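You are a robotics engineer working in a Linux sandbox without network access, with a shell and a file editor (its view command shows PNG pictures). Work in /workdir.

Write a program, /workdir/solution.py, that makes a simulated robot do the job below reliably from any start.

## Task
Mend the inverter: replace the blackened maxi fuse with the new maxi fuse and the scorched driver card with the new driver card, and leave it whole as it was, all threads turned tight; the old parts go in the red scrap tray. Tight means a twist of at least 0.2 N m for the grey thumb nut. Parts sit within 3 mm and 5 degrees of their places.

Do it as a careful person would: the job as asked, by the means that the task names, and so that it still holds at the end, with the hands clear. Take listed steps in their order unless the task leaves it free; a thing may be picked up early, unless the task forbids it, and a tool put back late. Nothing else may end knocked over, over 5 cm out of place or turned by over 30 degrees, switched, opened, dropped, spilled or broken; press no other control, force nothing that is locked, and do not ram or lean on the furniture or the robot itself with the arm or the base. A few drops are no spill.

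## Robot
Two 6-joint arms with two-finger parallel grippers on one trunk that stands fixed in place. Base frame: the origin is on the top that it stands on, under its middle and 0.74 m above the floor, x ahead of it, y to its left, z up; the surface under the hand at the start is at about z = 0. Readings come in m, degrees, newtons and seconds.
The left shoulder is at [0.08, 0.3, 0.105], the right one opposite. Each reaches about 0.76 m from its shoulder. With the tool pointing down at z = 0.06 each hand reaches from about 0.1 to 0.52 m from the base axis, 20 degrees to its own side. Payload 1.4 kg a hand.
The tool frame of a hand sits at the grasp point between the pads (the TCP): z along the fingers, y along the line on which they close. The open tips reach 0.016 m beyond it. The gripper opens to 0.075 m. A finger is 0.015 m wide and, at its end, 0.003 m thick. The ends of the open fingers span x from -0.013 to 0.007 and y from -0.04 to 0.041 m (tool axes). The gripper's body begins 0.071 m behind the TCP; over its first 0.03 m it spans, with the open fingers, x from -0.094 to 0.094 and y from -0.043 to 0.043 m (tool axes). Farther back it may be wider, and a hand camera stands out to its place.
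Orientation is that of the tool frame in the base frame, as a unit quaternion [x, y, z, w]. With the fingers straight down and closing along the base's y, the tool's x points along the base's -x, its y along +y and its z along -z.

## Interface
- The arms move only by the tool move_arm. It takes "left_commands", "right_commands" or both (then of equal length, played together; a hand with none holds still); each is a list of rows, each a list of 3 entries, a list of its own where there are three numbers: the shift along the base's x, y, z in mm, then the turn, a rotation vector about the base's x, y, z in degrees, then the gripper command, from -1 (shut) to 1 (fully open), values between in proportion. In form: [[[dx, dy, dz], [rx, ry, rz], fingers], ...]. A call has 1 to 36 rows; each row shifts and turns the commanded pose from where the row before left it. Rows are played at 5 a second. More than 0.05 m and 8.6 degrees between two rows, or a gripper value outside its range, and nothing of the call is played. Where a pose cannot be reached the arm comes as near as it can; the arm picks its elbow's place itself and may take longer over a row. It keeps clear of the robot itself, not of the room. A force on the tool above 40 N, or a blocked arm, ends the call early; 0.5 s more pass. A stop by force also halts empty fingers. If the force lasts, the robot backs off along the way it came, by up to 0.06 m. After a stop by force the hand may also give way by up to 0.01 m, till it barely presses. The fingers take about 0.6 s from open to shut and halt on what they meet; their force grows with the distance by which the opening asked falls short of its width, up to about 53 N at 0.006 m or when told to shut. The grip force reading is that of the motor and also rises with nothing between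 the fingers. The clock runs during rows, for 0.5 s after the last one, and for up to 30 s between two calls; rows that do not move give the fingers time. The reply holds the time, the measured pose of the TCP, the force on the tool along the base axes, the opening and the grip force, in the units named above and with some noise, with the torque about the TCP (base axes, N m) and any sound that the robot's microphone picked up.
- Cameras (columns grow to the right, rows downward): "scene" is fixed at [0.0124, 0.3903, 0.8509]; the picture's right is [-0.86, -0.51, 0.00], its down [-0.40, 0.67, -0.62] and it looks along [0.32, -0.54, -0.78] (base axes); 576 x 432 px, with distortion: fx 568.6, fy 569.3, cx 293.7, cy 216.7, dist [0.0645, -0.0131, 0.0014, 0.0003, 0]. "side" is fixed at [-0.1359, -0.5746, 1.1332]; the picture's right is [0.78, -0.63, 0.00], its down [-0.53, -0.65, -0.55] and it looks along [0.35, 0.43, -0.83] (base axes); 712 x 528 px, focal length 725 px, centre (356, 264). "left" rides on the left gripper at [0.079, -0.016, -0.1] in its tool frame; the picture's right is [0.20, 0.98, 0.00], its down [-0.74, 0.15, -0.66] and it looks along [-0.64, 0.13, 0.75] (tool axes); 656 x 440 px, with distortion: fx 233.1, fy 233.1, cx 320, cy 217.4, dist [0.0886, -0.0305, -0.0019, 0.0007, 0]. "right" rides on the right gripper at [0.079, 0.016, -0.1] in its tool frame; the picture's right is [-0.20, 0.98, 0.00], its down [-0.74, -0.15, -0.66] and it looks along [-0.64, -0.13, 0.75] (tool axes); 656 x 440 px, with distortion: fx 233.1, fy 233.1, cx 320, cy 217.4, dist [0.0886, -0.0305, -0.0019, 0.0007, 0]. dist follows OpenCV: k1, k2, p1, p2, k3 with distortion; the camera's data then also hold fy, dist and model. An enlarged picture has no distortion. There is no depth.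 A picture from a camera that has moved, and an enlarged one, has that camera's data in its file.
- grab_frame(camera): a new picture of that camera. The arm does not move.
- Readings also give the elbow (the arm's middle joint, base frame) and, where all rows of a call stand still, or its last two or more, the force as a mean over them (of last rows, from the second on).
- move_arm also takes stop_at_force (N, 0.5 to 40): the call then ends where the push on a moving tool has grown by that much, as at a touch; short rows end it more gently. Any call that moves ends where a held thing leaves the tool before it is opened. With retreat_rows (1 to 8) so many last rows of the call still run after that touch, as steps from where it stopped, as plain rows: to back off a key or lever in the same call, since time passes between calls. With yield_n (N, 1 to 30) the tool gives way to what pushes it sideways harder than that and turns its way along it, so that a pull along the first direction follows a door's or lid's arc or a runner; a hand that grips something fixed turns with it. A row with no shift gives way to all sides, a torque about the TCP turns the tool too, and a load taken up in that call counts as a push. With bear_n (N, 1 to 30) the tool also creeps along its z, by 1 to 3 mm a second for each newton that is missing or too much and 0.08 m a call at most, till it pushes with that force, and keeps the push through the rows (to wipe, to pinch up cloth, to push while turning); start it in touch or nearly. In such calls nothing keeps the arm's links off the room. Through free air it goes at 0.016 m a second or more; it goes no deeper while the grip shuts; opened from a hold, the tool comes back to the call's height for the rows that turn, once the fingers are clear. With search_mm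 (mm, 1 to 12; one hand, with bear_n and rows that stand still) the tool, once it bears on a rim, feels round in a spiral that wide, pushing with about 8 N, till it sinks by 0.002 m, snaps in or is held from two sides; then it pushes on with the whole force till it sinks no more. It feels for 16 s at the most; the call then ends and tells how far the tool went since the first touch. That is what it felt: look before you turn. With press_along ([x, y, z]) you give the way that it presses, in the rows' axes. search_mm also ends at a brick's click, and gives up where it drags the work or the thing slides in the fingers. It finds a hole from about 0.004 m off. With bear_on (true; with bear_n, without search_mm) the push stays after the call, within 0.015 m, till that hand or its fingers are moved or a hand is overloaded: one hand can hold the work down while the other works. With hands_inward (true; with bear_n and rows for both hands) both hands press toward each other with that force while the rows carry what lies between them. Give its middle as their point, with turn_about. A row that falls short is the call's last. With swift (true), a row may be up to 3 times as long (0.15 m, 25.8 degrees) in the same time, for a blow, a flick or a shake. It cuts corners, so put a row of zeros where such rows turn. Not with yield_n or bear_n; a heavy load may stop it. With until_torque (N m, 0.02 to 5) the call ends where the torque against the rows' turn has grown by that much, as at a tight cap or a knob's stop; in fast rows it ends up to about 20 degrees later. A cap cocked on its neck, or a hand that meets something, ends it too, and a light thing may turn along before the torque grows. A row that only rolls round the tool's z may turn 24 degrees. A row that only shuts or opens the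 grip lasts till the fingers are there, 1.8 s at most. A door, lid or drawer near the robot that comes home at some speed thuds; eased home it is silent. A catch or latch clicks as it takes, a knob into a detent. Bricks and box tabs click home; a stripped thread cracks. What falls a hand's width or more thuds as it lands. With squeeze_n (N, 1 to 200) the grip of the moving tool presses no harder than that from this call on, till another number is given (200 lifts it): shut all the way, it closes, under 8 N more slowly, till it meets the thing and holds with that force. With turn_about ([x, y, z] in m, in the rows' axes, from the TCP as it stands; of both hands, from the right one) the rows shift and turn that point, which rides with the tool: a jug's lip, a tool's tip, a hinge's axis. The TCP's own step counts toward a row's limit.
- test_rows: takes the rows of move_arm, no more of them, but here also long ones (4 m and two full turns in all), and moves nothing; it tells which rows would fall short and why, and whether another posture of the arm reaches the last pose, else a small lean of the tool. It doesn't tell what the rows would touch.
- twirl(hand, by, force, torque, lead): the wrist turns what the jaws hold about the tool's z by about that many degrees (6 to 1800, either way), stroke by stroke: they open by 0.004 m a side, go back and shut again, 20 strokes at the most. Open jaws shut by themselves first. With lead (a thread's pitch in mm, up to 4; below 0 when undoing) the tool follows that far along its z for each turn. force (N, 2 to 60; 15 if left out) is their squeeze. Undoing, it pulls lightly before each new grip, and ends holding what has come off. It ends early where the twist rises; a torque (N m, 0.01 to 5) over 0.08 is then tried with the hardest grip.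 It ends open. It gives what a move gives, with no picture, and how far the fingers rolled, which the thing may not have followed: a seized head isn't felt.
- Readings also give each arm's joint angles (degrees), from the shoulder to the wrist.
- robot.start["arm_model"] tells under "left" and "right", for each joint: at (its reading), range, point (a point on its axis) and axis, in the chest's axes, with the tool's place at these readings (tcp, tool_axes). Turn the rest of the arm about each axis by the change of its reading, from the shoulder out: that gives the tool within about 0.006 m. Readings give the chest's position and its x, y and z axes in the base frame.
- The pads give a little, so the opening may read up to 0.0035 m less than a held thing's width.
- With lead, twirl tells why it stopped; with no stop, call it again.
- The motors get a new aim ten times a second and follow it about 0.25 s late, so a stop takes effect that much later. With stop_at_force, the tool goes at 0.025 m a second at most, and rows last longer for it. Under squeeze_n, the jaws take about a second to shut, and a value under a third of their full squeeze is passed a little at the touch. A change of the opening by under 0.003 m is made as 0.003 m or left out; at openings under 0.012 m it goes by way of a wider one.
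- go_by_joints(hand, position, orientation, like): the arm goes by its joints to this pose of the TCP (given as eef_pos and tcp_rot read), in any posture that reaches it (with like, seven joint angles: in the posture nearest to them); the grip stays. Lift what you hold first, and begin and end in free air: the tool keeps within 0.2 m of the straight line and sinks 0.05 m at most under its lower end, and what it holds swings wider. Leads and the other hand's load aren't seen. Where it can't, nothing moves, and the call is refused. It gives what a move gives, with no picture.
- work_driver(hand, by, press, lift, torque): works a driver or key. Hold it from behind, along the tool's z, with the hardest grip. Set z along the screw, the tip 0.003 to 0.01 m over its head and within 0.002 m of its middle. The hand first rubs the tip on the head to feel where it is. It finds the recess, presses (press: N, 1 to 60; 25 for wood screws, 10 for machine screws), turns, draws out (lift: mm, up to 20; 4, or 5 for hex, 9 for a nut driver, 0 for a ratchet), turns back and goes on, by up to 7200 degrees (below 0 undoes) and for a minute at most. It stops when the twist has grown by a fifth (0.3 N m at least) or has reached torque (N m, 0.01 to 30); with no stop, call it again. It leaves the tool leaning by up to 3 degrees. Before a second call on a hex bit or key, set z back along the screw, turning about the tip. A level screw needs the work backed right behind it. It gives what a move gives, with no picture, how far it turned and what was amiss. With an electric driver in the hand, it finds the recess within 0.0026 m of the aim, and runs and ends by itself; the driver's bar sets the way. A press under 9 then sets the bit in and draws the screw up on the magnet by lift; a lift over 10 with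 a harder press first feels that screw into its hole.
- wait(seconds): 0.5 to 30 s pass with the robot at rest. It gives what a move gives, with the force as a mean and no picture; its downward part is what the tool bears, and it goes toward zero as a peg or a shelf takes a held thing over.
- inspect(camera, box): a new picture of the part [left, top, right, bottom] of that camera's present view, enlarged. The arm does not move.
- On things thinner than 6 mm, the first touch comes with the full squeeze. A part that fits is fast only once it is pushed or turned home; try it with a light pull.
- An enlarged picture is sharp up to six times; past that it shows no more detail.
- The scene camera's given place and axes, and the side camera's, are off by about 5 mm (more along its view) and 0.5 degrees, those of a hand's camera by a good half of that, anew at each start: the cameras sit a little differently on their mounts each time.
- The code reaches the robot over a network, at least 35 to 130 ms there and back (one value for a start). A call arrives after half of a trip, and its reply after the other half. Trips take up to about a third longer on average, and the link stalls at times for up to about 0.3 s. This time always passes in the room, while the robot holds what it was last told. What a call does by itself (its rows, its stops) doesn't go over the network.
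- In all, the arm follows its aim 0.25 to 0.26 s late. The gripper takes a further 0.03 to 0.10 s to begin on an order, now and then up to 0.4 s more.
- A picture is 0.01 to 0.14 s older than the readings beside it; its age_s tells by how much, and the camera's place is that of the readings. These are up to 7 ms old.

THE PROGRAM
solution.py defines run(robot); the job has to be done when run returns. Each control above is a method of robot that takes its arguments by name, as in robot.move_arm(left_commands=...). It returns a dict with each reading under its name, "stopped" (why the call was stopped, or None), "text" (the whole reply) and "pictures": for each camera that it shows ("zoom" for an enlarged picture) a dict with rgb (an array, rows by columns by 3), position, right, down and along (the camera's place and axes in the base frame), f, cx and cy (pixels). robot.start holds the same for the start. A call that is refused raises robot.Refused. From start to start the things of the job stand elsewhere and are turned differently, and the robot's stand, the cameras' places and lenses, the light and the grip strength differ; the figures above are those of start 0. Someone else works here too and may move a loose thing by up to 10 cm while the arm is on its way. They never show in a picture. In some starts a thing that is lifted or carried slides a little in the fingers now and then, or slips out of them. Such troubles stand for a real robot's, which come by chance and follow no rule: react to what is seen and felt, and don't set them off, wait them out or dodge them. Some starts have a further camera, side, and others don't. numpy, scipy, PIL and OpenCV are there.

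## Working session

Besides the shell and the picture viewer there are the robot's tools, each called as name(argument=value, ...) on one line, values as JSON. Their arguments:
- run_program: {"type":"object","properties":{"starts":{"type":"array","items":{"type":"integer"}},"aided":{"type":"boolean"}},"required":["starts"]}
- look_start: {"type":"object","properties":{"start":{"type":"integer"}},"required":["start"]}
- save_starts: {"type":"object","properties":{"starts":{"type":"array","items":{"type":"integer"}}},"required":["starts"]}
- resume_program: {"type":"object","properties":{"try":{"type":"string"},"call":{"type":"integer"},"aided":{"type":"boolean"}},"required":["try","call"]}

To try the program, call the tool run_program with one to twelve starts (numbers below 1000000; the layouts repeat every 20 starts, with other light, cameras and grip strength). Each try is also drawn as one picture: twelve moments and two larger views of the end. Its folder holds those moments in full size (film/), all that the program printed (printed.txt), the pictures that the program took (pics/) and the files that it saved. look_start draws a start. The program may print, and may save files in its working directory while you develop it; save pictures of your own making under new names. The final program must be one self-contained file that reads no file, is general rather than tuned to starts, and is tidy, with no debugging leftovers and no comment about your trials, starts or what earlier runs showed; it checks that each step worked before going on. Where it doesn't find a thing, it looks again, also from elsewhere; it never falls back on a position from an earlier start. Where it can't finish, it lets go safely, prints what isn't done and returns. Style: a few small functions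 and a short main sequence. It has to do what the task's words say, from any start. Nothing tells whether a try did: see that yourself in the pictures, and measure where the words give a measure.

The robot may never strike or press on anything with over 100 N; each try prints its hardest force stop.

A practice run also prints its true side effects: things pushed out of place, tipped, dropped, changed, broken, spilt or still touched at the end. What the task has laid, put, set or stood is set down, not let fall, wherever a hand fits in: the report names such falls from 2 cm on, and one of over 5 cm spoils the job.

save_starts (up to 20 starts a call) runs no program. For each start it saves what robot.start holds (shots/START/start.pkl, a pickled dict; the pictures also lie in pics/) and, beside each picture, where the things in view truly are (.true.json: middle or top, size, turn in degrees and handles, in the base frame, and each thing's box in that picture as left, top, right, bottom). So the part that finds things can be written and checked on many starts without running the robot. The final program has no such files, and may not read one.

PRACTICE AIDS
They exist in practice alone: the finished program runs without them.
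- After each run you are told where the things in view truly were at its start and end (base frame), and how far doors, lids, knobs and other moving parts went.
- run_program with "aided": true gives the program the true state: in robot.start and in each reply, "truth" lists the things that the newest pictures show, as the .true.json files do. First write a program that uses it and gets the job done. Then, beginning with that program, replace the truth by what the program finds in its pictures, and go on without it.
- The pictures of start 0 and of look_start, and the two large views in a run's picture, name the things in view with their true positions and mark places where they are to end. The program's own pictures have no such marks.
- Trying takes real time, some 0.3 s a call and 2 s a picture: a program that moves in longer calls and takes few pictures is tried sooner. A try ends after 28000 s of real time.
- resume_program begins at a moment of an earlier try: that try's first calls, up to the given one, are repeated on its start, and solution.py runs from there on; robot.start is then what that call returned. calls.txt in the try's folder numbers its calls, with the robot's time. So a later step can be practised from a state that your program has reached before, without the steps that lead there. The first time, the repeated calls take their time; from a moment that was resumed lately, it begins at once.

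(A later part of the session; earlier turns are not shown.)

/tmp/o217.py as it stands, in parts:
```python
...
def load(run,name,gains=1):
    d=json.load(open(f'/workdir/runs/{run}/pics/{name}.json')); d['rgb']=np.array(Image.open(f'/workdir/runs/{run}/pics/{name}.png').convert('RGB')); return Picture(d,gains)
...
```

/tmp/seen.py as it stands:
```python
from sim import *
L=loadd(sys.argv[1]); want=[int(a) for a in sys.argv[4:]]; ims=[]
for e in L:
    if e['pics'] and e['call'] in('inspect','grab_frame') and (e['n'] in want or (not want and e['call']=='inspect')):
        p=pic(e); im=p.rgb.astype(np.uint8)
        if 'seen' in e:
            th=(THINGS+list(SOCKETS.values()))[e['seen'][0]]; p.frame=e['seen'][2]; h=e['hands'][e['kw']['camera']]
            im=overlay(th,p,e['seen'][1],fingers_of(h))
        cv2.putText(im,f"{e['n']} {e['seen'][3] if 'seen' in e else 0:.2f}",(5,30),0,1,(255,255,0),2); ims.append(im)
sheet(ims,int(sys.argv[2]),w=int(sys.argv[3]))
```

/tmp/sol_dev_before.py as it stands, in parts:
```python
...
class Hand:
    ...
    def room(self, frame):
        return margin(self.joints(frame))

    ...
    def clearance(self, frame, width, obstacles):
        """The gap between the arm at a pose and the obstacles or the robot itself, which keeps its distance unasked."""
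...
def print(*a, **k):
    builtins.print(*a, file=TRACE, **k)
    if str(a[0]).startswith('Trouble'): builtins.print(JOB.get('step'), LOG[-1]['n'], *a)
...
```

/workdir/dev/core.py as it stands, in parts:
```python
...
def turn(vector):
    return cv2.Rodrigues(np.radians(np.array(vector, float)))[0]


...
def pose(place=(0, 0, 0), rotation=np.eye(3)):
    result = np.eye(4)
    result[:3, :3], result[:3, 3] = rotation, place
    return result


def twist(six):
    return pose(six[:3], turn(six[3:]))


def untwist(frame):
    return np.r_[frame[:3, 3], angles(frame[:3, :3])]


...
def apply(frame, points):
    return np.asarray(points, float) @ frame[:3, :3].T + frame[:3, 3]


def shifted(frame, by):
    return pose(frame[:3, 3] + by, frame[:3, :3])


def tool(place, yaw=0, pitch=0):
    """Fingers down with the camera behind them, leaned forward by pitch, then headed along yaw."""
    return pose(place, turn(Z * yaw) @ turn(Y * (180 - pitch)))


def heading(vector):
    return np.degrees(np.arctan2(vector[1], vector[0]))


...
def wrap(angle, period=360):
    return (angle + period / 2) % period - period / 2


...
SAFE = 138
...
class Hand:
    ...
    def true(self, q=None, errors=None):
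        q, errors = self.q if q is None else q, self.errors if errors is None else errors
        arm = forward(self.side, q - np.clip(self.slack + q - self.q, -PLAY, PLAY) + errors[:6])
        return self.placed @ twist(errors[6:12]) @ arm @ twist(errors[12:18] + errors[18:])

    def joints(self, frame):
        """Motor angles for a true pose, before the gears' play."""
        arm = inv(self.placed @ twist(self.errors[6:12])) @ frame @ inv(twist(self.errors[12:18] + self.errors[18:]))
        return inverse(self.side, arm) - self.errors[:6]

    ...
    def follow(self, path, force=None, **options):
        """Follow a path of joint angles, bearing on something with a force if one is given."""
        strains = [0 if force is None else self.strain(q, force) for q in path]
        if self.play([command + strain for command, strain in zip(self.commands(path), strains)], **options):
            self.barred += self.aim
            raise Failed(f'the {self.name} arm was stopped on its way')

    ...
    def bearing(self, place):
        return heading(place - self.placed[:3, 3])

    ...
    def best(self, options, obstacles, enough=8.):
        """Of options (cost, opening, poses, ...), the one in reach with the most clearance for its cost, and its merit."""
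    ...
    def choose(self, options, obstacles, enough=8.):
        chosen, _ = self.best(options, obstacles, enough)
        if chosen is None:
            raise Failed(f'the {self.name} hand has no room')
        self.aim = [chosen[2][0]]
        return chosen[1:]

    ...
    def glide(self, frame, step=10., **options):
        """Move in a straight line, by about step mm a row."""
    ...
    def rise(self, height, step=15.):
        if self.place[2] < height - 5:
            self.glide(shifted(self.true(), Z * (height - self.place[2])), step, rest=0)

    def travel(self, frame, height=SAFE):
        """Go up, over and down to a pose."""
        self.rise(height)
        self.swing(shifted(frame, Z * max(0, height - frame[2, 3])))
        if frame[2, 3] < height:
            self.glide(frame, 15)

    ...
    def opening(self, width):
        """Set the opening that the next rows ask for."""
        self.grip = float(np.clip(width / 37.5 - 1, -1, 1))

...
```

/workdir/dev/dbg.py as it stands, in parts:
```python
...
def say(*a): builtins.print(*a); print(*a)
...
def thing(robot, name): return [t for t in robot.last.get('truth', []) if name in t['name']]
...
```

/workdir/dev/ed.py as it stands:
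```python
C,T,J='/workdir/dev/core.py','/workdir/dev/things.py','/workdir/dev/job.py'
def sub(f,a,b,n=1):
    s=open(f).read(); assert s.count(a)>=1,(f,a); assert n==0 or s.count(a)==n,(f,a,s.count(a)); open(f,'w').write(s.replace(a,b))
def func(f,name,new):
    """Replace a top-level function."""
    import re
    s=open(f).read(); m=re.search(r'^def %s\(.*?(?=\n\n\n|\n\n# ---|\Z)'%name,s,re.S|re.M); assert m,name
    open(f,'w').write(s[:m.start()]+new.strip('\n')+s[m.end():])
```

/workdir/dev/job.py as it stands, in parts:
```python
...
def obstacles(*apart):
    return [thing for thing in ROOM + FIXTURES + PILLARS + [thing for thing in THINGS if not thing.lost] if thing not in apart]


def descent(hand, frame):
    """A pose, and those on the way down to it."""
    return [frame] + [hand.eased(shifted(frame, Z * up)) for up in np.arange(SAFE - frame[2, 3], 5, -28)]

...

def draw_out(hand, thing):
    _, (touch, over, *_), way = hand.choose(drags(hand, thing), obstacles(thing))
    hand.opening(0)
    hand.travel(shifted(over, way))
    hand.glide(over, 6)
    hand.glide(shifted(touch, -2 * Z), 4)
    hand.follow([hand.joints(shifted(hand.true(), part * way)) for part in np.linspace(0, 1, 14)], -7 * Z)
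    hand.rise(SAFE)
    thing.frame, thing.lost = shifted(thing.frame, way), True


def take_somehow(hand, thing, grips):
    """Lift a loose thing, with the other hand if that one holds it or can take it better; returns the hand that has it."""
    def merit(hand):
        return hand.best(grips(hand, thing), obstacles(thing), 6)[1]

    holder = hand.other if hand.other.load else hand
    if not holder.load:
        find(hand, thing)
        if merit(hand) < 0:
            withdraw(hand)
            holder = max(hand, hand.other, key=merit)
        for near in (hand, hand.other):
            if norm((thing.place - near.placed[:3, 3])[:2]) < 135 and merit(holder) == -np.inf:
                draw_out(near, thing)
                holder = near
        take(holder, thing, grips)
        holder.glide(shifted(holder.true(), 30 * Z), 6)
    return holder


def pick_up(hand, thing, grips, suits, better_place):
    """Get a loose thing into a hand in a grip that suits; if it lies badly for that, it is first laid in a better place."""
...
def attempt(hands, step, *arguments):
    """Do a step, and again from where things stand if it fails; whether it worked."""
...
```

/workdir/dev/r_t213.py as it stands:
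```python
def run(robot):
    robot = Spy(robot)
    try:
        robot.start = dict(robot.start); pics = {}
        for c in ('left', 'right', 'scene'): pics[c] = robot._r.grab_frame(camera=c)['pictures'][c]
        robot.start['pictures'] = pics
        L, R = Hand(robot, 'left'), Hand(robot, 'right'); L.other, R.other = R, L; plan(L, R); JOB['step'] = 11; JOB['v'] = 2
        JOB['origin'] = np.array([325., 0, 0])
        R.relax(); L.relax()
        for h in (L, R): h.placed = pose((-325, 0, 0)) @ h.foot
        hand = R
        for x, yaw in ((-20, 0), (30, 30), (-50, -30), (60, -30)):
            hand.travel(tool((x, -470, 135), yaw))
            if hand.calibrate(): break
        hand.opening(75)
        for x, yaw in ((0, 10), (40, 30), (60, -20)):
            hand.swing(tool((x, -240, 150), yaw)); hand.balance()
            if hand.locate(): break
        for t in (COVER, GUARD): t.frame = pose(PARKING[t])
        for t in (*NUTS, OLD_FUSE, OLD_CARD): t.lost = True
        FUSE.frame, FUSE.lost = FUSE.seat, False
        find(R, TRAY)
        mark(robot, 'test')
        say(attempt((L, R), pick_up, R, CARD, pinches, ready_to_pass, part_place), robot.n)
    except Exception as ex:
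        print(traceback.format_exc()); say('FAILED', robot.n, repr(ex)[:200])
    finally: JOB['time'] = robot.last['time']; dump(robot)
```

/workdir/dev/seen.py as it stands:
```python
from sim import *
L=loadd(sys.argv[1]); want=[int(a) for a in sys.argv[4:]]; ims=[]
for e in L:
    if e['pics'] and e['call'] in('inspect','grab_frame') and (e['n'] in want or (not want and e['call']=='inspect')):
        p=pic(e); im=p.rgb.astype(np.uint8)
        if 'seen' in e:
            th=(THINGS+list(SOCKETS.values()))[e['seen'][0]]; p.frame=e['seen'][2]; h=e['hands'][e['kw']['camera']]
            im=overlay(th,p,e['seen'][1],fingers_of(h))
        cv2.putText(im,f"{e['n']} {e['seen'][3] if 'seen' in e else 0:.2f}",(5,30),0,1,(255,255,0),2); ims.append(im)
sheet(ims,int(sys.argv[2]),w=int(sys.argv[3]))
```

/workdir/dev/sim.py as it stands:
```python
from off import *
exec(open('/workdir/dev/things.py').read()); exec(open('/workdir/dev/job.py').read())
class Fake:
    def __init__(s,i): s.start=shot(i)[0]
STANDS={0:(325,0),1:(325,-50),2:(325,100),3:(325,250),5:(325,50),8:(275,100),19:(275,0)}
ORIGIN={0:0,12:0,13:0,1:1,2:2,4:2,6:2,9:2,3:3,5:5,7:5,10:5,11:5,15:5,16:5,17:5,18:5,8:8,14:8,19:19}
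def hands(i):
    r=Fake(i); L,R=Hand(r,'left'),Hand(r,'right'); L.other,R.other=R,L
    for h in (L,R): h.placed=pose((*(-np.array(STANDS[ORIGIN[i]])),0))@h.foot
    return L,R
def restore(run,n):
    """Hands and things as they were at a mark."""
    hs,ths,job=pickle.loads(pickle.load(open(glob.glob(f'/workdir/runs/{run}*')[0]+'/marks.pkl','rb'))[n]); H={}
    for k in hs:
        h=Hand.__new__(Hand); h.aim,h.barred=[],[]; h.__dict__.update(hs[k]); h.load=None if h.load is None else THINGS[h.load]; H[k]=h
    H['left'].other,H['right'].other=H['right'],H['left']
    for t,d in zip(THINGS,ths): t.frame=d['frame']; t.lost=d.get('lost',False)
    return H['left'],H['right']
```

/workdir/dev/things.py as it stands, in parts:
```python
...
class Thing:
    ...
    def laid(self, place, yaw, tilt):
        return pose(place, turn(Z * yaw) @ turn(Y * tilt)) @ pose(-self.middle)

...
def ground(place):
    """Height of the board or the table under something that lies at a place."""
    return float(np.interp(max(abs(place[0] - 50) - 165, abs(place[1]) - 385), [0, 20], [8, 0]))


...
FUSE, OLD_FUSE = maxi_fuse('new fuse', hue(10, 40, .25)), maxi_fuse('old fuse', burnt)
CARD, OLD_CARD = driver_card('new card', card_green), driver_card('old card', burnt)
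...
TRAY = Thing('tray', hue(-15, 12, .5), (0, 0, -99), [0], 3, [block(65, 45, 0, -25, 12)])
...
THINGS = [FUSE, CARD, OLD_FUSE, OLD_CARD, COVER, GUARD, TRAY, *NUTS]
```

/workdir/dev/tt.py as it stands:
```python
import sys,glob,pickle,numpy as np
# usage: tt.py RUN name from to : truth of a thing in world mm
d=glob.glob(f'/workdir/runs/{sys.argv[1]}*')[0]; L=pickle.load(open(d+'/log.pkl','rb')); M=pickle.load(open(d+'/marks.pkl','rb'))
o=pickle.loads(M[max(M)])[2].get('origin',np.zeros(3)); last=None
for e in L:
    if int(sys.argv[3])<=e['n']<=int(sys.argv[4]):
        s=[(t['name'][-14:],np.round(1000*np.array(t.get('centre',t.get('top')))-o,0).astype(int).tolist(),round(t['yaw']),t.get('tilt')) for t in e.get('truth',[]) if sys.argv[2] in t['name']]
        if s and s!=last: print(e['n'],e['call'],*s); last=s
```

```bash
cd /workdir && export PYTHONPATH=$PYTHONPATH:/workdir/dev && python3 - <<'EOF'
from ed import *
func(J, 'drags', '''def shoves(hand, thing):
    """Ways to shove a thing away from the arm's foot with the shut fingertips; the cheapest keep it off the board's edge."""
    for aside, lean, roll in itertools.product((-60, 60, -90, 90), (10, 20, 30, 40), (-100, -75, -50, 50, 75, 100)):
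        way = turn(Z * (hand.bearing(thing.place) + aside)) @ X
        spot = thing.place - way * (thing.size.max() / 2 + 15)
        touch = tool((*spot[:2], ground(spot)), hand.bearing(spot), -lean) @ twist((0, 0, 0, 0, 0, roll)) @ pose((-3.5, 0, -16))
        if touch[:3, 0] @ way > -.3:
            cost = abs(aside) / 30 + lean / 20 + max(0, ground(spot + 130 * way) - ground(spot))
            yield cost, 4, [touch, shifted(touch, 30 * Z), *descent(hand, shifted(touch, 85 * way))], 85 * way
''')
func(J, 'draw_out', '''def shove_out(hand, thing):
    _, (touch, over, *_), way = hand.choose(shoves(hand, thing), obstacles(thing))
    hand.opening(0)
    hand.travel(shifted(over, way))
    hand.glide(over, 6)
    hand.glide(shifted(touch, -2 * Z), 4)
    hand.follow([hand.joints(shifted(hand.true(), part * way)) for part in np.linspace(0, 1, 16)], -3 * Z)
    hand.rise(SAFE)
    thing.frame, thing.lost = shifted(thing.frame, .8 * way), True
''')
sub(J, "draw_out(near, thing)", "shove_out(near, thing)")
sub('/workdir/dev/r_t213.py', "say(attempt((L, R), pick_up, R, CARD, pinches, ready_to_pass, part_place), robot.n)", "CARD.frame = pose((-178, -348, 20)); pick_up(R, CARD, pinches, ready_to_pass, part_place); say('ok', robot.n)")
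EOF
./mk.sh dev/core.py dev/things.py dev/job.py dev/dbg.py dev/r_t213.py
```

```text
(no output)
```

resume_program(try="040_start213", call=728, aided=true)

```text
start 213: the program ran to its end; ended at 1144 s after 28 calls; force stops 0; side effects: none; picture: runs/044_start213/film.png
truly, at the start (base frame, m): inverter guard middle [0.325, 0.0, 0.069], turned -90.0 degrees; inverter cover middle [0.325, 0.0, 0.067], turned -90.0 degrees; new maxi fuse middle [0.141, -0.161, 0.005], turned -22.0 degrees; new driver card middle [0.199, -0.272, 0.008], turned -100.0 degrees; grey thumb nut middle [0.274, 0.086, 0.088], turned -90.0 degrees; grey thumb nut middle [0.376, 0.086, 0.088], turned -90.0 degrees; grey thumb nut middle [0.273, -0.086, 0.088], turned -90.0 degrees; grey thumb nut middle [0.376, -0.086, 0.088], turned -90.0 degrees; inv scrap top [0.367, -0.193, 0.012], turned 152.0 degrees; red scrap tray middle [0.367, -0.193, 0.021], turned 152.0 degrees; inverter chassis middle [0.325, 0.006, 0.048], turned -90.0 degrees; repair kit board middle [0.375, 0.0, 0.011], turned -90.0 degrees; inverter leaflet middle [0.643, 0.0, 0.133], turned -90.0 degrees
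truly, at the end (base frame, m): inverter guard middle [0.46, 0.245, 0.022], turned -90.0 degrees; inverter cover middle [0.31, 0.246, 0.045], turned -90.0 degrees; new maxi fuse middle [0.301, 0.03, 0.037], turned -90.0 degrees; new driver card middle [0.147, -0.348, 0.004], turned -83.0 degrees; grey thumb nut middle [0.44, 0.086, 0.017], turned -108.0 degrees; grey thumb nut middle [0.476, 0.055, 0.017], turned -176.0 degrees; grey thumb nut middle [0.443, -0.083, 0.017], turned -140.0 degrees; grey thumb nut middle [0.444, -0.026, 0.017], turned -115.0 degrees; blackened maxi fuse middle [0.397, -0.202, 0.017], turned -112.0 degrees; scorched driver card middle [0.347, -0.191, 0.016], turned -177.0 degrees; inv scrap top [0.367, -0.193, 0.012], turned 152.0 degrees; red scrap tray middle [0.367, -0.193, 0.021], turned 152.0 degrees; inverter chassis middle [0.325, 0.006, 0.048], turned -90.0 degrees; repair kit board middle [0.375, 0.0, 0.011], turned -90.0 degrees
FAILED 25 Failed('the right hand has no room')
```

```bash
cd /workdir && export PYTHONPATH=$PYTHONPATH:/workdir/dev; tail -28 runs/044_start213/trace.txt | cut -c1-200
```

```text
17 fix r 170 [ 1.  -2.   0.7  0.   0.4  0. ]
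18 seen tray 0.88 [  44.5 -193.8   31.6    0.7    1.   -28.3] change [ 3.  -4.6 11.2] [  0.7   1.  -28.3]
==== mark 18 test t=1133
chose gap 20.0 cost 8.3 75 yaw 11 pitch 0 [-134.2 -372.2   74.9] 
21 travel r p[-134.7 -372.4   74.1] e[-0.5 -0.3 -0.8][0.  0.2 0.2] F [0.7 0.2 1.6] lag [ 0.1  0.6  0.5 -0.4 -0.7  0.5] w 75.0 0.2
22 fix r 113 [-1.5  0.2  2.7 -0.9  0.2  0.1]
23 seen new card 0.58 [-199.7 -350.5    6.6    3.2  -83.9    6.9] change [-5.9 -0.7 16. ] [  3.2 -83.9   6.9]
25 travel r p[-117.8 -438.9  148. ] e[-2.6  1.1 -2. ][0.5 0.5 0.3] F [-1.8  2.9 -2.6] lag [-0.1  0.7 -1.1 -0.8  0.7  1.1] w 75.0 0.1
Traceback (most recent call last):
  File "solution.py", line 2062, in run
    CARD.frame = pose((-178, -348, 20)); pick_up(R, CARD, pinches, ready_to_pass, part_place); say('ok', robot.n)
                                         ~~~~~~~^^^^^^^^^^^^^^^^^^^^^^^^^^^^^^^^^^^^^^^^^^^^^
  File "solution.py", line 1311, in pick_up
    holder = take_somehow(hand, thing, grips)
  File "solution.py", line 1301, in take_somehow
    shove_out(near, thing)
    ~~~~~~~~~^^^^^^^^^^^^^
  File "solution.py", line 1278, in shove_out
    _, (touch, over, *_), way = hand.choose(shoves(hand, thing), obstacles(thing))
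                                ~~~~~~~~~~~^^^^^^^^^^^^^^^^^^^^^^^^^^^^^^^^^^^^^^^
  File "solution.py", line 1964, in g
    try: r = f(s, *a, **k)
             ~^^^^^^^^^^^^
  File "solution.py", line 586, in choose
    raise Failed(f'the {self.name} hand has no room')
<run_path>.Failed: the right hand has no room

FAILED 25 Failed('the right hand has no room')
```

```bash
cd /workdir && export PYTHONPATH=$PYTHONPATH:/workdir/dev && cat > /tmp/near5.py <<'EOF'
from sim import *
L,R=restore('044',25); CARD.lost=False
hand=R; thing=CARD
print(thing.place, R.placed[:3,3])
rows=[]
for aside, lean, roll in itertools.product((-60, 60, -90, 90), (10, 20, 30, 40), range(-110,111,20)):
    way = turn(Z * (hand.bearing(thing.place) + aside)) @ X
    spot = thing.place - way * (thing.size.max() / 2 + 15)
    touch = tool((*spot[:2], ground(spot)), hand.bearing(spot), -lean) @ twist((0, 0, 0, 0, 0, roll)) @ pose((-3.5, 0, -16))
    fr=[touch, shifted(touch, 30 * Z), *descent(hand, shifted(touch, 85 * way))]
    g=[min(R.room(f)-3,R.clearance(f,4,obstacles(thing))) for f in fr]
    rows.append((min(g),aside,lean,roll,touch[:3,0]@way,np.round(g)))
for r in sorted(rows,key=lambda r:-r[0])[:24]: print(np.round(r[:5],1),r[5])
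EOF
python3 /tmp/near5.py
```

```text
[-183.89 -348.74    4.92] [-265. -300.  105.]
[ -0.2  90.   20.  -90.   -0.9] [ 5.  0.  5. -0.  0.  4.  3.  4.]
[ -0.5 -60.   40.   70.   -1. ] [ 2.  1.  2. -1.  0.  1.  8. 14.]
[ -0.6 -90.   30.   90.   -0.9] [ 4.  6.  4. -1.  0.  5. 12. 17.]
[-0.8 60.  30.  50.   0.7] [-1.  0.  3. -1.  0.  4. 11. 16.]
[ -0.8 -60.   30.  -50.    0.7] [ 3. -1.  3. -1.  0.  3. 11. 16.]
[ -0.9  60.   40.  -70.   -1. ] [ 2.  4.  2. -1. -0.  0.  7. 13.]
[ -0.9 -90.   30.  110.   -1. ] [ 4.  3.  4. -1. -0.  3.  8. 10.]
[ -1.   90.   30.  -70.   -0.8] [ 3. 11.  3. -1.  0.  5. 11. 10.]
[-1.1 60.  40.  50.   0.7] [ 1. 10.  1. -1. -0.  0.  7. 14.]
[ -1.1  60.   40.  -90.   -1. ] [ 4.  3.  4. -1. -0.  0.  5. 12.]
[ -1.3 -90.   30.  -30.    0.8] [-1.  1.  3. -1.  0.  4.  5. 10.]
[ -1.3  90.   30.  -90.   -0.9] [ 4.  9.  4. -1. -0.  3.  9. 12.]
[-1.6 60.  40.  70.   0.9] [ 2.  7.  2. -2. -0.  0.  6. 13.]
[ -1.6 -90.   40.   70.   -0.8] [ 2.  8.  2. -2. -0.  2.  1.  3.]
[ -1.7 -60.   40.  -70.    0.9] [-1.  1.  2. -2. -0.  0.  5. 12.]
[-2.  60.  30.  70.   0.9] [ 3. -2.  3. -1.  0.  2.  9. 16.]
[ -2.1 -90.   40.   90.   -0.9] [ 4.  6.  4. -2. -1.  0.  7. 15.]
[ -2.4  60.   30.  -50.   -0.8] [ 3.  1. -1. -0.  0. -1. -2. -2.]
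[ -2.5 -90.   30.  -50.    0.9] [ 2. 13.  3. -2. -0.  2.  4.  9.]
[ -2.8  90.   40.  -70.   -0.8] [ 2.  7.  2. -3. -1.  1.  8. 15.]
[-2.8 60.  40.  90.   1. ] [ 4.  0.  4. -3. -1.  0.  4. 11.]
[ -3.3 -60.   40.  -50.    0.7] [-3.  8. -3. -1. -0.  0.  7. 12.]
[ -3.3  60.   40.  -50.   -0.8] [ 1.  9. -3. -1. -0.  1.  8. 11.]
[ -3.4 -60.   40.   90.   -1. ] [ 4. -3.  4. -1. -0.  0.  6. 13.]
```

```bash
cd /workdir && export PYTHONPATH=$PYTHONPATH:/workdir/dev && python3 - <<'EOF'
from ed import *
func(J, 'shoves', '''def shoves(hand, thing):
    """Ways to shove a thing away from the arm's foot with the shut fingertips; the cheapest keep it off the board's edge."""
    bearing = hand.bearing(thing.place)
    for aside, lean, roll in itertools.product((-60, 60, -90, 90), (10, 20, 30, 40), (-90, -70, -50, -30, 30, 50, 70, 90)):
        way = turn(Z * (bearing + aside)) @ X
        spot = thing.place - way * (thing.size.max() / 2 + 15)
        touch = tool((*spot[:2], ground(spot)), hand.bearing(spot), -lean) @ twist((0, 0, 0, 0, 0, roll)) @ pose((-3.5, 0, -16))
        outside = shifted(touch, turn(Z * bearing) @ (90, 0, 30))
        if touch[:3, 0] @ way > -.3:
            cost = abs(aside) / 30 + lean / 20 + max(0, ground(spot + 130 * way) - ground(spot))
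            yield cost, 4, [touch, shifted(touch, 30 * Z), shifted(touch, 85 * way), *descent(hand, outside)], 85 * way
''')
func(J, 'shove_out', '''def shove_out(hand, thing):
    _, (touch, over, end, outside, *_), way = hand.choose(shoves(hand, thing), obstacles(thing))
    hand.opening(0)
    hand.travel(outside)
    hand.glide(over, 6)
    hand.glide(shifted(touch, -2 * Z), 4)
    hand.follow([hand.joints(shifted(hand.true(), part * way)) for part in np.linspace(0, 1, 16)], -3 * Z)
    hand.glide(shifted(end, 30 * Z), 6)
    hand.glide(outside)
    thing.frame, thing.lost = shifted(thing.frame, .8 * way), True
''')
EOF
cat > /tmp/near5.py <<'EOF'
from sim import *
L,R=restore('044',25); CARD.lost=False
o,m=R.best(shoves(R,CARD),obstacles(CARD)); print(m,o[0],o[3],untwist(o[2][0]))
for t in THINGS:
    if t in (TRAY,FUSE,CARD): t.lost=True
B=R.base; part=CARD
for d in (70,80,90,115):
    s=''
    for b in (-60,0,30,90):
        place=apply(B,(60+d*np.cos(np.radians(b)),-300+d*np.sin(np.radians(b)),0)); place[2]=ground(place)+part.height
        part.frame=part.laid(place,0,-80)
        o,m=R.best(shoves(R,part),obstacles(part))
        s+=' %4.0f/%4.1f'%(wrap(heading(o[3])-b),m+o[0]) if o else '      .   '
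    print(d,s)
EOF
time python3 /tmp/near5.py; ./mk.sh dev/core.py dev/things.py dev/job.py dev/dbg.py dev/r_t213.py
```

```text
-1.1318070894360304 4.5 [43.78 72.86  0.  ] [-201.83 -392.26   13.26 -132.56  -70.61    5.63]
70       .         .         .      90/ 1.4
80   -90/ 2.3   90/ 1.2   90/ 2.3   90/ 2.6
90   -90/ 2.7  -90/ 2.7  -90/ 2.7   60/ 2.7
115   -90/ 5.5  -90/ 5.5   60/ 4.5   90/ 5.7
real	0m17.507s
user	0m17.613s
sys	0m0.052s
```

resume_program(try="040_start213", call=728, aided=true)

```text
start 213: the program ran to its end; ended at 1179 s after 42 calls; force stops 0; side effects: none; picture: runs/045_start213/film.png
truly, at the start (base frame, m): inverter guard middle [0.325, 0.0, 0.069], turned -90.0 degrees; inverter cover middle [0.325, 0.0, 0.067], turned -90.0 degrees; new maxi fuse middle [0.141, -0.161, 0.005], turned -22.0 degrees; new driver card middle [0.199, -0.272, 0.008], turned -100.0 degrees; grey thumb nut middle [0.274, 0.086, 0.088], turned -90.0 degrees; grey thumb nut middle [0.376, 0.086, 0.088], turned -90.0 degrees; grey thumb nut middle [0.273, -0.086, 0.088], turned -90.0 degrees; grey thumb nut middle [0.376, -0.086, 0.088], turned -90.0 degrees; inv scrap top [0.367, -0.193, 0.012], turned 152.0 degrees; red scrap tray middle [0.367, -0.193, 0.021], turned 152.0 degrees; inverter chassis middle [0.325, 0.006, 0.048], turned -90.0 degrees; repair kit board middle [0.375, 0.0, 0.011], turned -90.0 degrees; inverter leaflet middle [0.643, 0.0, 0.133], turned -90.0 degrees
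truly, at the end (base frame, m): inverter guard middle [0.46, 0.245, 0.022], turned -90.0 degrees; inverter cover middle [0.31, 0.246, 0.045], turned -90.0 degrees; new maxi fuse middle [0.301, 0.03, 0.037], turned -90.0 degrees; new driver card middle [0.15, -0.322, 0.004], turned -71.0 degrees; grey thumb nut middle [0.44, 0.086, 0.017], turned -108.0 degrees; grey thumb nut middle [0.476, 0.055, 0.017], turned -176.0 degrees; grey thumb nut middle [0.443, -0.083, 0.017], turned -140.0 degrees; grey thumb nut middle [0.444, -0.026, 0.017], turned -115.0 degrees; blackened maxi fuse middle [0.397, -0.202, 0.017], turned -112.0 degrees; scorched driver card middle [0.347, -0.191, 0.016], turned -177.0 degrees; inv scrap top [0.367, -0.193, 0.012], turned 152.0 degrees; red scrap tray middle [0.367, -0.193, 0.021], turned 152.0 degrees; inverter chassis middle [0.325, 0.006, 0.048], turned -90.0 degrees; repair kit board middle [0.375, 0.0, 0.011], turned -90.0 degrees
FAILED 39 Failed('the right hand has no room')
```

```bash
cd /workdir && export PYTHONPATH=$PYTHONPATH:/workdir/dev; sed -n '/mark 18/,$p' runs/045_start213/trace.txt | grep -v '^[0-9]* fix' | head -50 | cut -c1-180;  python3 dev/tt.py 045_start213 "new driver" 20 220 | cut -c1-150 | uniq -f1 | head -20
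```

```text
==== mark 18 test t=1132
chose gap 20.0 cost 8.3 75 yaw 11 pitch 0 [-134.2 -372.2   74.9] 
20 travel r p[-134.2 -372.9   75.3] e[ 0.  -0.7  0.4][0.1 0.3 0. ] F [0.2 0.1 2.9] lag [-0.2  0.4  0.9 -0.7 -0.7 -0.4] w 75.0 0.2
22 seen new card 0.55 [-199.4 -350.7    6.6    3.2  -84.     6.9] change [-5.6 -0.9 16. ] [  3.2 -84.    6.9]
24 travel r p[-118.  -438.4  146.4] e[-2.8  1.6 -3.6][0.5 0.6 0.1] F [-2.6  3.4 -4.2] lag [-0.2  0.9 -1.5 -0.5  0.6  0.9] w 75.0 0.1
chose gap 3.3 cost 4.5 4 yaw -121 pitch -10 [-201.5 -392.4   13.3] (array([43.8, 72.9,  0. ]),)
26 travel r p[-124.4 -439.4   44.6] e[-0.1 -0.6  1.4][-0.  -0.2  0.1] F [-0.3  0.2  1.5] lag [ 0.5  0.9  0.2 -0.7  0.6  0.8] w 0.0 44.6
27 glide r p[-202.2 -390.9   44.7] e[-0.7  1.5  1.5][ 0.5 -0.3 -0.2] F [ 3.9 -3.3  0.5] lag [ 0.  -0.6  0.6 -0.9  0.9 -0.2] w 0.0 45.0
28 glide r p[-203.  -389.3   18.1] e[-1.5  3.1  6.9][0.7 0.1 0. ] F [-1.5 -2.  10.5] lag [ 0.6  1.8  1.  -2.5  0.7  0.9] w 0.0 44.4
30 glide r p[-158.7 -319.4   42.8] e[-0.9  0.2 -0.4][-0.3  0.1  0.1] F [-0.8 -2.2 -2.9] lag [ 0.3 -0.5 -0.8  0.6 -0.8  0.5] w 0.0 44.5
31 glide r p[-126.3 -437.8   42.3] e[-2.   0.9 -1. ][ 0.  -0.2 -0. ] F [-1.3  5.  -1.3] lag [-0.   1.2 -1.3  1.   0.6 -0.2] w 0.0 44.6
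chose gap 20.0 cost 7.5 75 yaw 44 pitch 5 [-148.6 -290.6  158. ] 
33 travel r p[-152.8 -290.5  159. ] e[-4.2  0.1  1. ][-0.2  0.3 -0.1] F [ 2.1 -0.8  3.7] lag [-0.3 -0.3  0.7 -0.3  0.4 -1.4] w 75.0 0.1
35 seen new card 0.72 [-195.  -328.1    7.8   13.6  -78.9   15.7] change [-31.6 -32.3  16. ] [ 13.6 -78.9  15.7]
chose gap 20.0 cost 10.2 75 yaw 45 pitch 0 [-131.9 -335.9  104.9] 
37 travel r p[-132.4 -334.7  106. ] e[-0.5  1.2  1. ][-0.  -0.4  0.2] F [2.9 2.5 2.9] lag [-0.9 -0.2  0.7 -0.7 -0.6 -0.9] w 75.0 0.1
39 seen new card 0.79 [-195.8 -327.9    7.7   13.3  -79.1   15.8] change [-0.8  0.1 16. ] [ 13.3 -79.1  15.8]
Traceback (most recent call last):
  File "solution.py", line 2065, in run
    CARD.frame = pose((-178, -348, 20)); pick_up(R, CARD, pinches, ready_to_pass, part_place); say('ok', robot.n)
                                         ~~~~~~~^^^^^^^^^^^^^^^^^^^^^^^^^^^^^^^^^^^^^^^^^^^^^
  File "solution.py", line 1314, in pick_up
    holder = take_somehow(hand, thing, grips)
  File "solution.py", line 1306, in take_somehow
    take(holder, thing, grips)
    ~~~~^^^^^^^^^^^^^^^^^^^^^^
  File "solution.py", line 1238, in take
    opening, (grip, *_), width = hand.choose(options, obstacles(thing), 6)
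                                 ~~~~~~~~~~~^^^^^^^^^^^^^^^^^^^^^^^^^^^^^^
  File "solution.py", line 1967, in g
    try: r = f(s, *a, **k)
             ~^^^^^^^^^^^^
  File "solution.py", line 586, in choose
    raise Failed(f'the {self.name} hand has no room')
<run_path>.Failed: the right hand has no room

FAILED 39 Failed('the right hand has no room')
20 move_arm ('ew driver card', [-178, -348, 4], -83, 80)
29 move_arm ('ew driver card', [-174, -333, 4], -78, 80)
30 move_arm ('ew driver card', [-175, -322, 4], -71, 80)
```

```bash
cd /workdir && export PYTHONPATH=$PYTHONPATH:/workdir/dev && python3 - <<'EOF'
from sim import *
Lg=pickle.load(open('/workdir/runs/045_start213/log.pkl','rb'))
for e in Lg:
    if 27<=e['n']<=33:
        h=e['hands']['right']; print(e['n'],e['call'],apply(h['true'],(3.5,0,16)).round(1),e.get('right_wrist_force'),e.get('stopped'))
EOF
ls runs/045_start213/film runs/045_start213/pics | tr '\n' ' '
```

```text
27 move_arm [-127.1 -430.2   31.4] [3.9, -3.3, 0.5] None
28 move_arm [-204.8 -381.5   31.5] [-1.5, -2.0, 10.5] None
29 move_arm [-205.7 -379.9    5. ] [-6.0, -20.1, 20.0] None
30 move_arm [-185.2 -354.     3.4] [-0.8, -2.2, -2.9] None
31 move_arm [-161.4 -310.2   29.5] [-1.3, 5.0, -1.3] None
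32 move_arm [-129.  -428.6   29. ] [0.9, 1.9, -2.0] None
33 move_arm [-126.8 -431.7  122.1] [2.1, -0.8, 3.7] None
runs/045_start213/film: 00_1117s.png 01_1117s.png 02_1118s.png 03_1118s.png 04_1118s.png 05_1118s.png 06_1177s.png 07_1177s.png 08_1177s.png 09_1177s.png 10_1179s.png 11_1179s.png  runs/045_start213/pics: 791_left.json 791_left.png 792_right.json 792_right.png 793_scene.json 793_scene.png 799_zoom.json 799_zoom.png 801_zoom.json 801_zoom.png 803_zoom.json 803_zoom.png 805_right.json 805_right.png 806_right.json 806_right.png 807_right.json 807_right.png 810_right.json 810_right.png 811_zoom.json 811_zoom.png 814_right.json 814_right.png 815_zoom.json 815_zoom.png 827_right.json 827_right.png 828_zoom.json 828_zoom.png 832_right.json 832_right.png 833_zoom.json 833_zoom.png 
```

View /workdir/runs/045_start213/film.png

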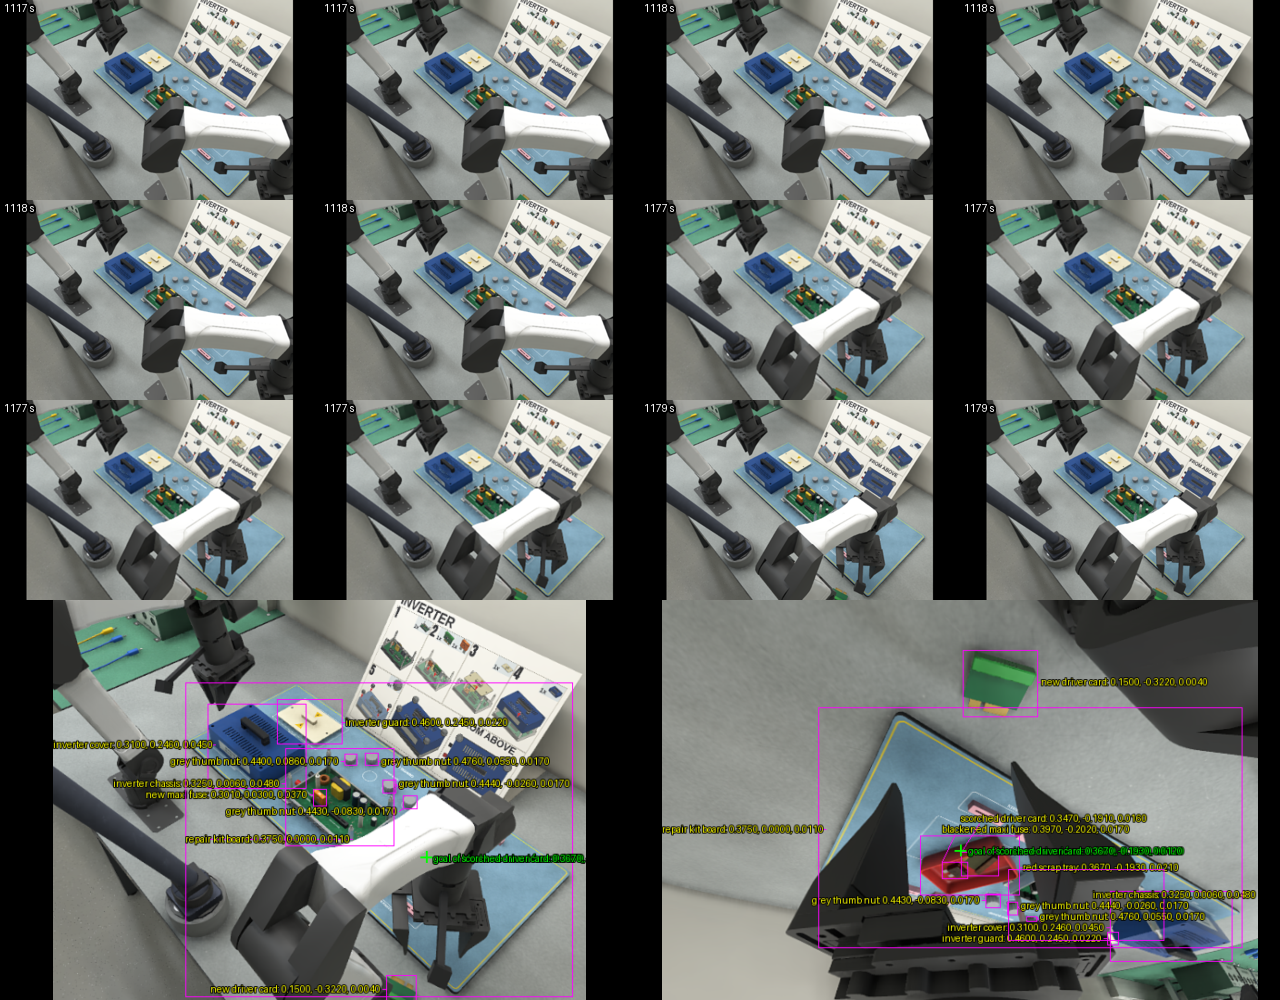

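```bash
cd /workdir && export PYTHONPATH=$PYTHONPATH:/workdir/dev && python3 - <<'EOF'
from ed import *
func(J, 'shove_out', '''def shove_out(hand, thing):
    """Feel for the ground beside a thing that lies too close to the arm's foot, and sweep it out from just above that."""
    _, (touch, over, end, outside, *_), way = hand.choose(shoves(hand, thing), obstacles(thing))
    hand.opening(0)
    hand.travel(outside)
    hand.glide(over, 6)
    hand.glide(touch, 4)
    start = shifted(hand.true(), 2.5 * Z)
    for frame in (start, shifted(start, way), shifted(end, 30 * Z), outside):
        hand.glide(frame, 6)
    thing.frame, thing.lost = shifted(thing.frame, .8 * way), True
''')
sub('/workdir/dev/r_t213.py', "pick_up(R, CARD, pinches, ready_to_pass, part_place); say('ok', robot.n)", "say(attempt((L, R), pick_up, R, CARD, pinches, ready_to_pass, part_place), robot.n)")
EOF
./mk.sh dev/core.py dev/things.py dev/job.py dev/dbg.py dev/r_t213.py
```

```text
(no output)
```

resume_program(try="040_start213", call=728, aided=true)

```text
start 213: the program ran to its end; ended at 1494 s after 351 calls; force stops 0; side effects: none; picture: runs/046_start213/film.png
truly, at the start (base frame, m): inverter guard middle [0.325, 0.0, 0.069], turned -90.0 degrees; inverter cover middle [0.325, 0.0, 0.067], turned -90.0 degrees; new maxi fuse middle [0.141, -0.161, 0.005], turned -22.0 degrees; new driver card middle [0.199, -0.272, 0.008], turned -100.0 degrees; grey thumb nut middle [0.274, 0.086, 0.088], turned -90.0 degrees; grey thumb nut middle [0.376, 0.086, 0.088], turned -90.0 degrees; grey thumb nut middle [0.273, -0.086, 0.088], turned -90.0 degrees; grey thumb nut middle [0.376, -0.086, 0.088], turned -90.0 degrees; inv scrap top [0.367, -0.193,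 0.012], turned 152.0 degrees; red scrap tray middle [0.367, -0.193, 0.021], turned 152.0 degrees; inverter chassis middle [0.325, 0.006, 0.048], turned -90.0 degrees; repair kit board middle [0.375, 0.0, 0.011], turned -90.0 degrees; inverter leaflet middle [0.643, 0.0, 0.133], turned -90.0 degrees
truly, at the end (base frame, m): inverter guard middle [0.46, 0.245, 0.022], turned -90.0 degrees; inverter cover middle [0.31, 0.246, 0.045], turned -90.0 degrees; new maxi fuse middle [0.301, 0.03, 0.037], turned -90.0 degrees; new driver card middle [0.167, -0.364, 0.004], turned -92.0 degrees; grey thumb nut middle [0.44, 0.086, 0.017], turned -108.0 degrees; grey thumb nut middle [0.476, 0.055, 0.017], turned -176.0 degrees; grey thumb nut middle [0.443, -0.083, 0.017], turned -140.0 degrees; grey thumb nut middle [0.444, -0.026, 0.017], turned -115.0 degrees; blackened maxi fuse middle [0.397, -0.202, 0.017], turned -112.0 degrees; scorched driver card middle [0.347, -0.191, 0.016], turned -177.0 degrees; inv scrap top [0.367, -0.193, 0.012], turned 152.0 degrees; red scrap tray middle [0.367, -0.193, 0.021], turned 152.0 degrees; inverter chassis middle [0.325, 0.006, 0.048], turned -90.0 degrees; repair kit board middle [0.375, 0.0, 0.011], turned -90.0 degrees; inverter leaflet middle [0.643, 0.0, 0.133], turned -90.0 degrees
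11 37 Trouble: the right hand has no room.
11 94 Trouble: the new card is not to be seen.
11 136 Trouble: the new card is not to be seen.
11 178 Trouble: the new card is not to be seen.
11 220 Trouble: the new card is not to be seen.
11 262 Trouble: the new card is not to be seen.
11 304 Trouble: the new card is not to be seen.
11 346 Trouble: the new card is not to be seen.
False 348
```

```bash
cd /workdir && export PYTHONPATH=$PYTHONPATH:/workdir/dev; sed -n '/mark 18/,$p' runs/046_start213/trace.txt | grep -v '^[0-9]* fix' | head -60 | cut -c1-150;  python3 dev/tt.py 046_start213 "new driver" 20 320 | cut -c1-150 | uniq -f2 | head -20
```

```text
==== mark 18 test t=1133
chose gap 20.0 cost 8.3 75 yaw 11 pitch 0 [-134.2 -372.2   74.9] 
21 travel r p[-134.7 -372.6   74.7] e[-0.5 -0.5 -0.2][-0.   0.3  0. ] F [0.4 1.1 1.7] lag [-0.2  0.6  0.7 -0.6 -0.7  0.6] w 75.0 0.2
23 seen new card 0.55 [-198.8 -350.8    6.6    3.2  -84.1    6.9] change [-5. -1. 16.] [  3.2 -84.1   6.9]
25 travel r p[-117.7 -438.5  148.1] e[-2.4  1.5 -1.9][0.5 0.6 0.2] F [-2.   3.3 -2.7] lag [-0.3  0.7 -1.  -0.8  0.5  0.8] w 75.0 0.1
chose gap 3.4 cost 4.5 4 yaw -121 pitch -10 [-200.8 -392.6   13.3] (array([43.6, 72.9,  0. ]),)
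27 travel r p[-123.7 -439.1   44.5] e[-0.1 -0.3  1.2][-0.1  0.1  0. ] F [-1.3  0.3  2.7] lag [ 0.4  0.9  0.4 -0.8  0.5  0.5] w 0.0 44.7
28 glide r p[-201.3 -391.8   44.5] e[-0.4  0.8  1.2][ 0.4 -0.2  0. ] F [ 3.9 -4.2  0.3] lag [-0.2 -0.8  0.7 -0.9  0.7 -0.2] w 0.0 45.0
29 glide r p[-202.4 -389.5   19.4] e[-1.5  3.1  6.1][0.8 0.5 0.3] F [-0.6 -3.8  8. ] lag [ 0.2  1.5  1.  -2.5  0.4  0.6] w 0.0 44.4
30 glide r p[-202.2 -389.9   21.1] e[ 0.1 -0.4 -0.8][0.1 0.1 0. ] F [-0.7 -0.4 -2.9] lag [ 0.3 -1.2 -0.6  0.7  0.4  0.7] w 0.0 44.3
31 glide r p[-163.3 -316.5   24.1] e[-4.6  0.1  2.2][-0.2  1.   0.6] F [ 1.1 -5.4  1. ] lag [ 0.4 -0.3  0.7 -1.7 -1.7  0.8] w 0.0 44.2
32 glide r p[-157.8 -319.2   42.9] e[-0.6  0.5 -0.3][ 0.1  0.2 -0.3] F [-0.3  0.8 -4.1] lag [-0.3 -0.8 -0.8  0.5 -0.6  0.4] w 0.0 44.6
33 glide r p[-123.8 -437.6   43.7] e[-0.2  1.2  0.5][-0.1 -0.2 -0.2] F [-3.1  5.1  0. ] lag [-0.3  1.2 -1.   0.6  0.8 -0.6] w 0.0 44.7
chose gap 20.0 cost 7.5 75 yaw 44 pitch 5 [-148.1 -290.7  158. ] 
35 travel r p[-150.6 -290.2  159.2] e[-2.5  0.4  1.2][ 0.  -0.3 -0.2] F [ 2.6 -1.3  3.6] lag [-0.2 -0.2  0.7 -0.5  0.5 -1.4] w 75.0 0.0
37 seen new card 0.85 [-182.7 -290.2    7.6    4.2  -80.1    4.9] change [-18.9   2.2  16. ] [  4.2 -80.1   4.9]
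Trouble: the right hand has no room.
chose gap 20.0 cost 10.0 75 yaw 67 pitch 0 [-117.3 -282.7   74.9] 
41 travel r p[-118.3 -282.8   74.1] e[-0.9 -0.1 -0.8][-0.1  0.2  0. ] F [-0.3 -1.4  2.8] lag [ 0.3  0.8  0.5 -0.6  0.6  0.6] w 75.0 0.1
43 seen new card 0.77 [-183.  -290.4    7.6    4.7  -80.3    4.7] change [-0.3 -0.1 16. ] [  4.7 -80.3   4.7]
45 travel r p[-116.8 -438.8  147.6] e[-1.5  1.2 -2.4][ 0.5  0.8 -0.2] F [-1.9  2.8 -3.9] lag [-0.3  0.5 -1.  -0.9 -0.8  0.5] w 75.0 0.0
chose gap 3.4 cost 4.5 4 yaw -264 pitch -10 [-165.6 -241.7   13.3] (array([  9.8, -84.4,   0. ]),)
47 travel r p[ -77.1 -232.    44.7] e[-0.9 -0.7  1.5][ 0.1 -0.   0.3] F [-0.9  0.8  2.6] lag [-0.4  1.2  0.5 -0.7 -0.7 -0.3] w 0.0 43.7
48 glide r p[-166.5 -242.9   44.4] e[-0.9 -1.2  1.1][-0.4 -0.2  0.2] F [3.9 1.8 0.3] lag [ 0.1 -0.4  0.5 -0.8 -0.9  0.3] w 0.0 44.0
49 glide r p[-167.  -243.6   16.5] e[-1.4 -1.9  3.2][-0.6  0.5  0. ] F [0.3 1.7 6.1] lag [-0.3  1.   0.9 -1.6 -0.7 -0.5] w 0.0 43.1
50 glide r p[-166.4 -243.8   17.1] e[ 0.6 -0.2 -1.9][0.1 0.2 0.2] F [-1.4  1.8 -3.2] lag [-0.2 -1.2 -0.8  0.9 -0.6 -0.1] w 0.0 43.5
51 glide r p[-158.3 -326.8   19.7] e[-1.2  1.2  0.7][ 0.   0.3 -0.4] F [3.  2.5 0.6] lag [-0.6 -0.9  0.8 -0.8  1.  -1. ] w 0.0 43.1
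52 glide r p[-155.9 -326.2   42.1] e[-0.1 -0.1 -1.2][-0.1 -0.2 -0.1] F [-0.8  1.  -2.8] lag [-0.5 -0.8 -0.9  0.9  0.5 -0.8] w 0.0 43.8
53 glide r p[ -77.  -231.4   43. ] e[-0.8 -0.  -0.3][-0.2 -0.1  0.1] F [-3.  -3.5  0.2] lag [ 0.2  0.9 -0.9  0.6 -0.7  0.4] w 0.0 44.0
chose gap 20.0 cost 6.6 75 yaw 12 pitch 4 [-159.5 -356.2  158. ] 
55 travel r p[-164.3 -355.9  160.6] e[-4.8  0.4  2.6][-0.7  0.6 -0.1] F [1.7 1.1 2.9] lag [-1.  -0.3  0.9 -0.7 -0.8 -0. ] w 75.0 0.0
57 seen new card 0.38 [-149.3 -364.9    3.5    1.3   95.2   -2.8] change [-5.8 -7.9 16. ] [ 1.3 95.2 -2.8]
chose gap 20.0 cost 6.5 75 yaw 27 pitch 4 [-165.2 -364.1  158. ] 
58 travel r p[-166.3 -363.5  159.9] e[-1.1  0.6  1.9][ 0.1 -0.4 -0.3] F [ 1.1 -2.2  3.4] lag [ 0.5 -0.4  1.  -0.9  0.7 -0.8] w 75.0 0.1
60 seen new card 0.39 [-149.3 -365.     4.9    2.    90.2   -2.2] change [ 0.  -0.1 16. ] [ 2.  90.2 -2.2]
63 travel r p[-117.5 -438.4  147.2] e[-2.2  1.6 -2.8][ 0.6  0.7 -0.1] F [-2.1  3.5 -3.7] lag [-0.3  0.6 -1.3 -0.7 -0.6  0.6] w 75.0 0.0
chose gap 20.0 cost 5.8 75 yaw 20 pitch 0 [-100. -360.  138.] 
65 travel r p[ -98.8 -358.2  138.5] e[1.2 1.8 0.5][ 0.2 -0.5  0.1] F [ 3.9 -2.   2.8] lag [ 0.  -0.6  0.7  0.7 -0.3 -0.9] w 75.0 0.0
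chose gap 20.0 cost 11.4 75 yaw 20 pitch 2 [-204.8 -403.2  158. ] 
68 travel r p[-206.2 -403.7  159.7] e[-1.4 -0.5  1.7][-0.2 -0.8  0. ] F [2.9 1.2 4.1] lag [1.  0.1 0.9 0.4 1.2 0.8] w 75.0 0.0
chose gap 20.0 cost 5.5 75 yaw -0 pitch 0 [-100. -240.  138.] 
71 travel r p[-101.3 -241.4  135.3] e[-1.3 -1.4 -2.7][-0.4  0.6  0.2] F [-3.2 -2.  -3.3] lag [ 0.4  0.6 -1.2 -0.5 -0.8  0.8] w 75.0 0.0
chose gap 20.0 cost 11.3 75 yaw -0 pitch 3 [-204.8 -196.8  158. ] 
74 travel r p[-203.9 -197.6  157.8] e[ 0.9 -0.8 -0.2][ 0.2 -0.5  0.1] F [2.8 1.  2. ] lag [ 0.6 -0.4  0.5  0.8 -0.8  0.8] w 75.0 0.1
chose gap 20.0 cost 5.7 75 yaw 49 pitch 0 [  30. -360.  138.] 
77 travel r p[  28.  -362.2  140. ] e[-2.  -2.2  2. ][-0.1  0.3 -0.6] F [-5.7  0.1 -3.8] lag [-0.1  0.7 -0.4 -1.   0.4 -1. ] w 75.0 0.0
chose gap 20.0 cost 5.8 75 yaw -9 pitch 0 [  30. -240.  138.] 
80 travel r p[  29.2 -239.7  136.6] e[-0.8  0.3 -1.4][-0.   0.   0.2] F [-7.1 -1.  -3.8] lag [ 0.4  0.9 -1.   0.4 -0.5  1. ] w 75.0 0.0
chose gap 20.0 cost 5.8 75 yaw 7 pitch 0 [-100. -120.  138.] 
83 travel r p[-101.3 -119.1  137.4] e[-1.3  0.9 -0.6][0.2 0.2 0.3] F [4.5 1.8 3.1] lag [ 0.3 -0.9  0.6 -0.4 -0.3  0.8] w 75.0 0.1
chose gap 20.0 cost 5.6 75 yaw -1 pitch 0 [-230. -120.  138.] 
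86 travel r p[-231.  -120.3  142.2] e[-1.  -0.3  4.2][0.3 0.1 0.2] F [2.3 3.1 2.1] lag [ 0.4 -0.6  1.4 -0.2 -0.1  0.9] w 75.0 0.1
chose gap 20.0 cost 5.8 75 yaw -9 pitch 0 [  30. -120.  138.] 
89 travel r p[  29.1 -123.3  137.5] e[-0.9 -3.3 -0.5][-0.2  0.1 -0.2] F [-7.5 -3.8 -4. ] lag [ 0.1  1.2 -1.4  0.7  0.5 -0.4] w 75.0 0.0
chose gap 20.0 cost 6.1 75 yaw -268 pitch 0 [ 150. -360.  138.] 
92 travel r p[ 147.5 -364.   139.1] e[-2.5 -4.   1.1][-0.5 -0.  -0.4] F [-5.4  1.2 -2.9] lag [-0.3  1.  -0.8  0.4  0.  -0.9] w 75.0 0.0
Trouble: the new card is not to be seen.
chose gap 20.0 cost 6.6 75 yaw 12 pitch 5 [-159.5 -356.2  158. ] 
97 travel r p[-164.2 -355.3  160.8] e[-4.7  0.9  2.8][0.3 0.  0. ] F [1.6 0.9 3.2] lag [ 0.2 -0.3  1.  -0.5  0.9  1.4] w 75.0 0.1
99 seen new card 0.38 [-148.9 -364.1    4.   129.1   -2.   121.8] change [-5.4 -7.2 16. ] [129.1  -2.  121.8]
20 move_arm ('ew driver card', [-178, -348, 4], -83, 80)
31 move_arm ('ew driver card', [-162, -289, 4], -84, 80)
32 move_arm ('ew driver card', [-161, -289, 4], -84, 80)
51 move_arm ('ew driver card', [-158, -364, 4], -92, 80)
```

```bash
cd /workdir && export PYTHONPATH=$PYTHONPATH:/workdir/dev && python3 dev/seen.py 046_start213 3 520 37 57 60 99 2>&1 | tail -5
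```

```text
(no output)
```

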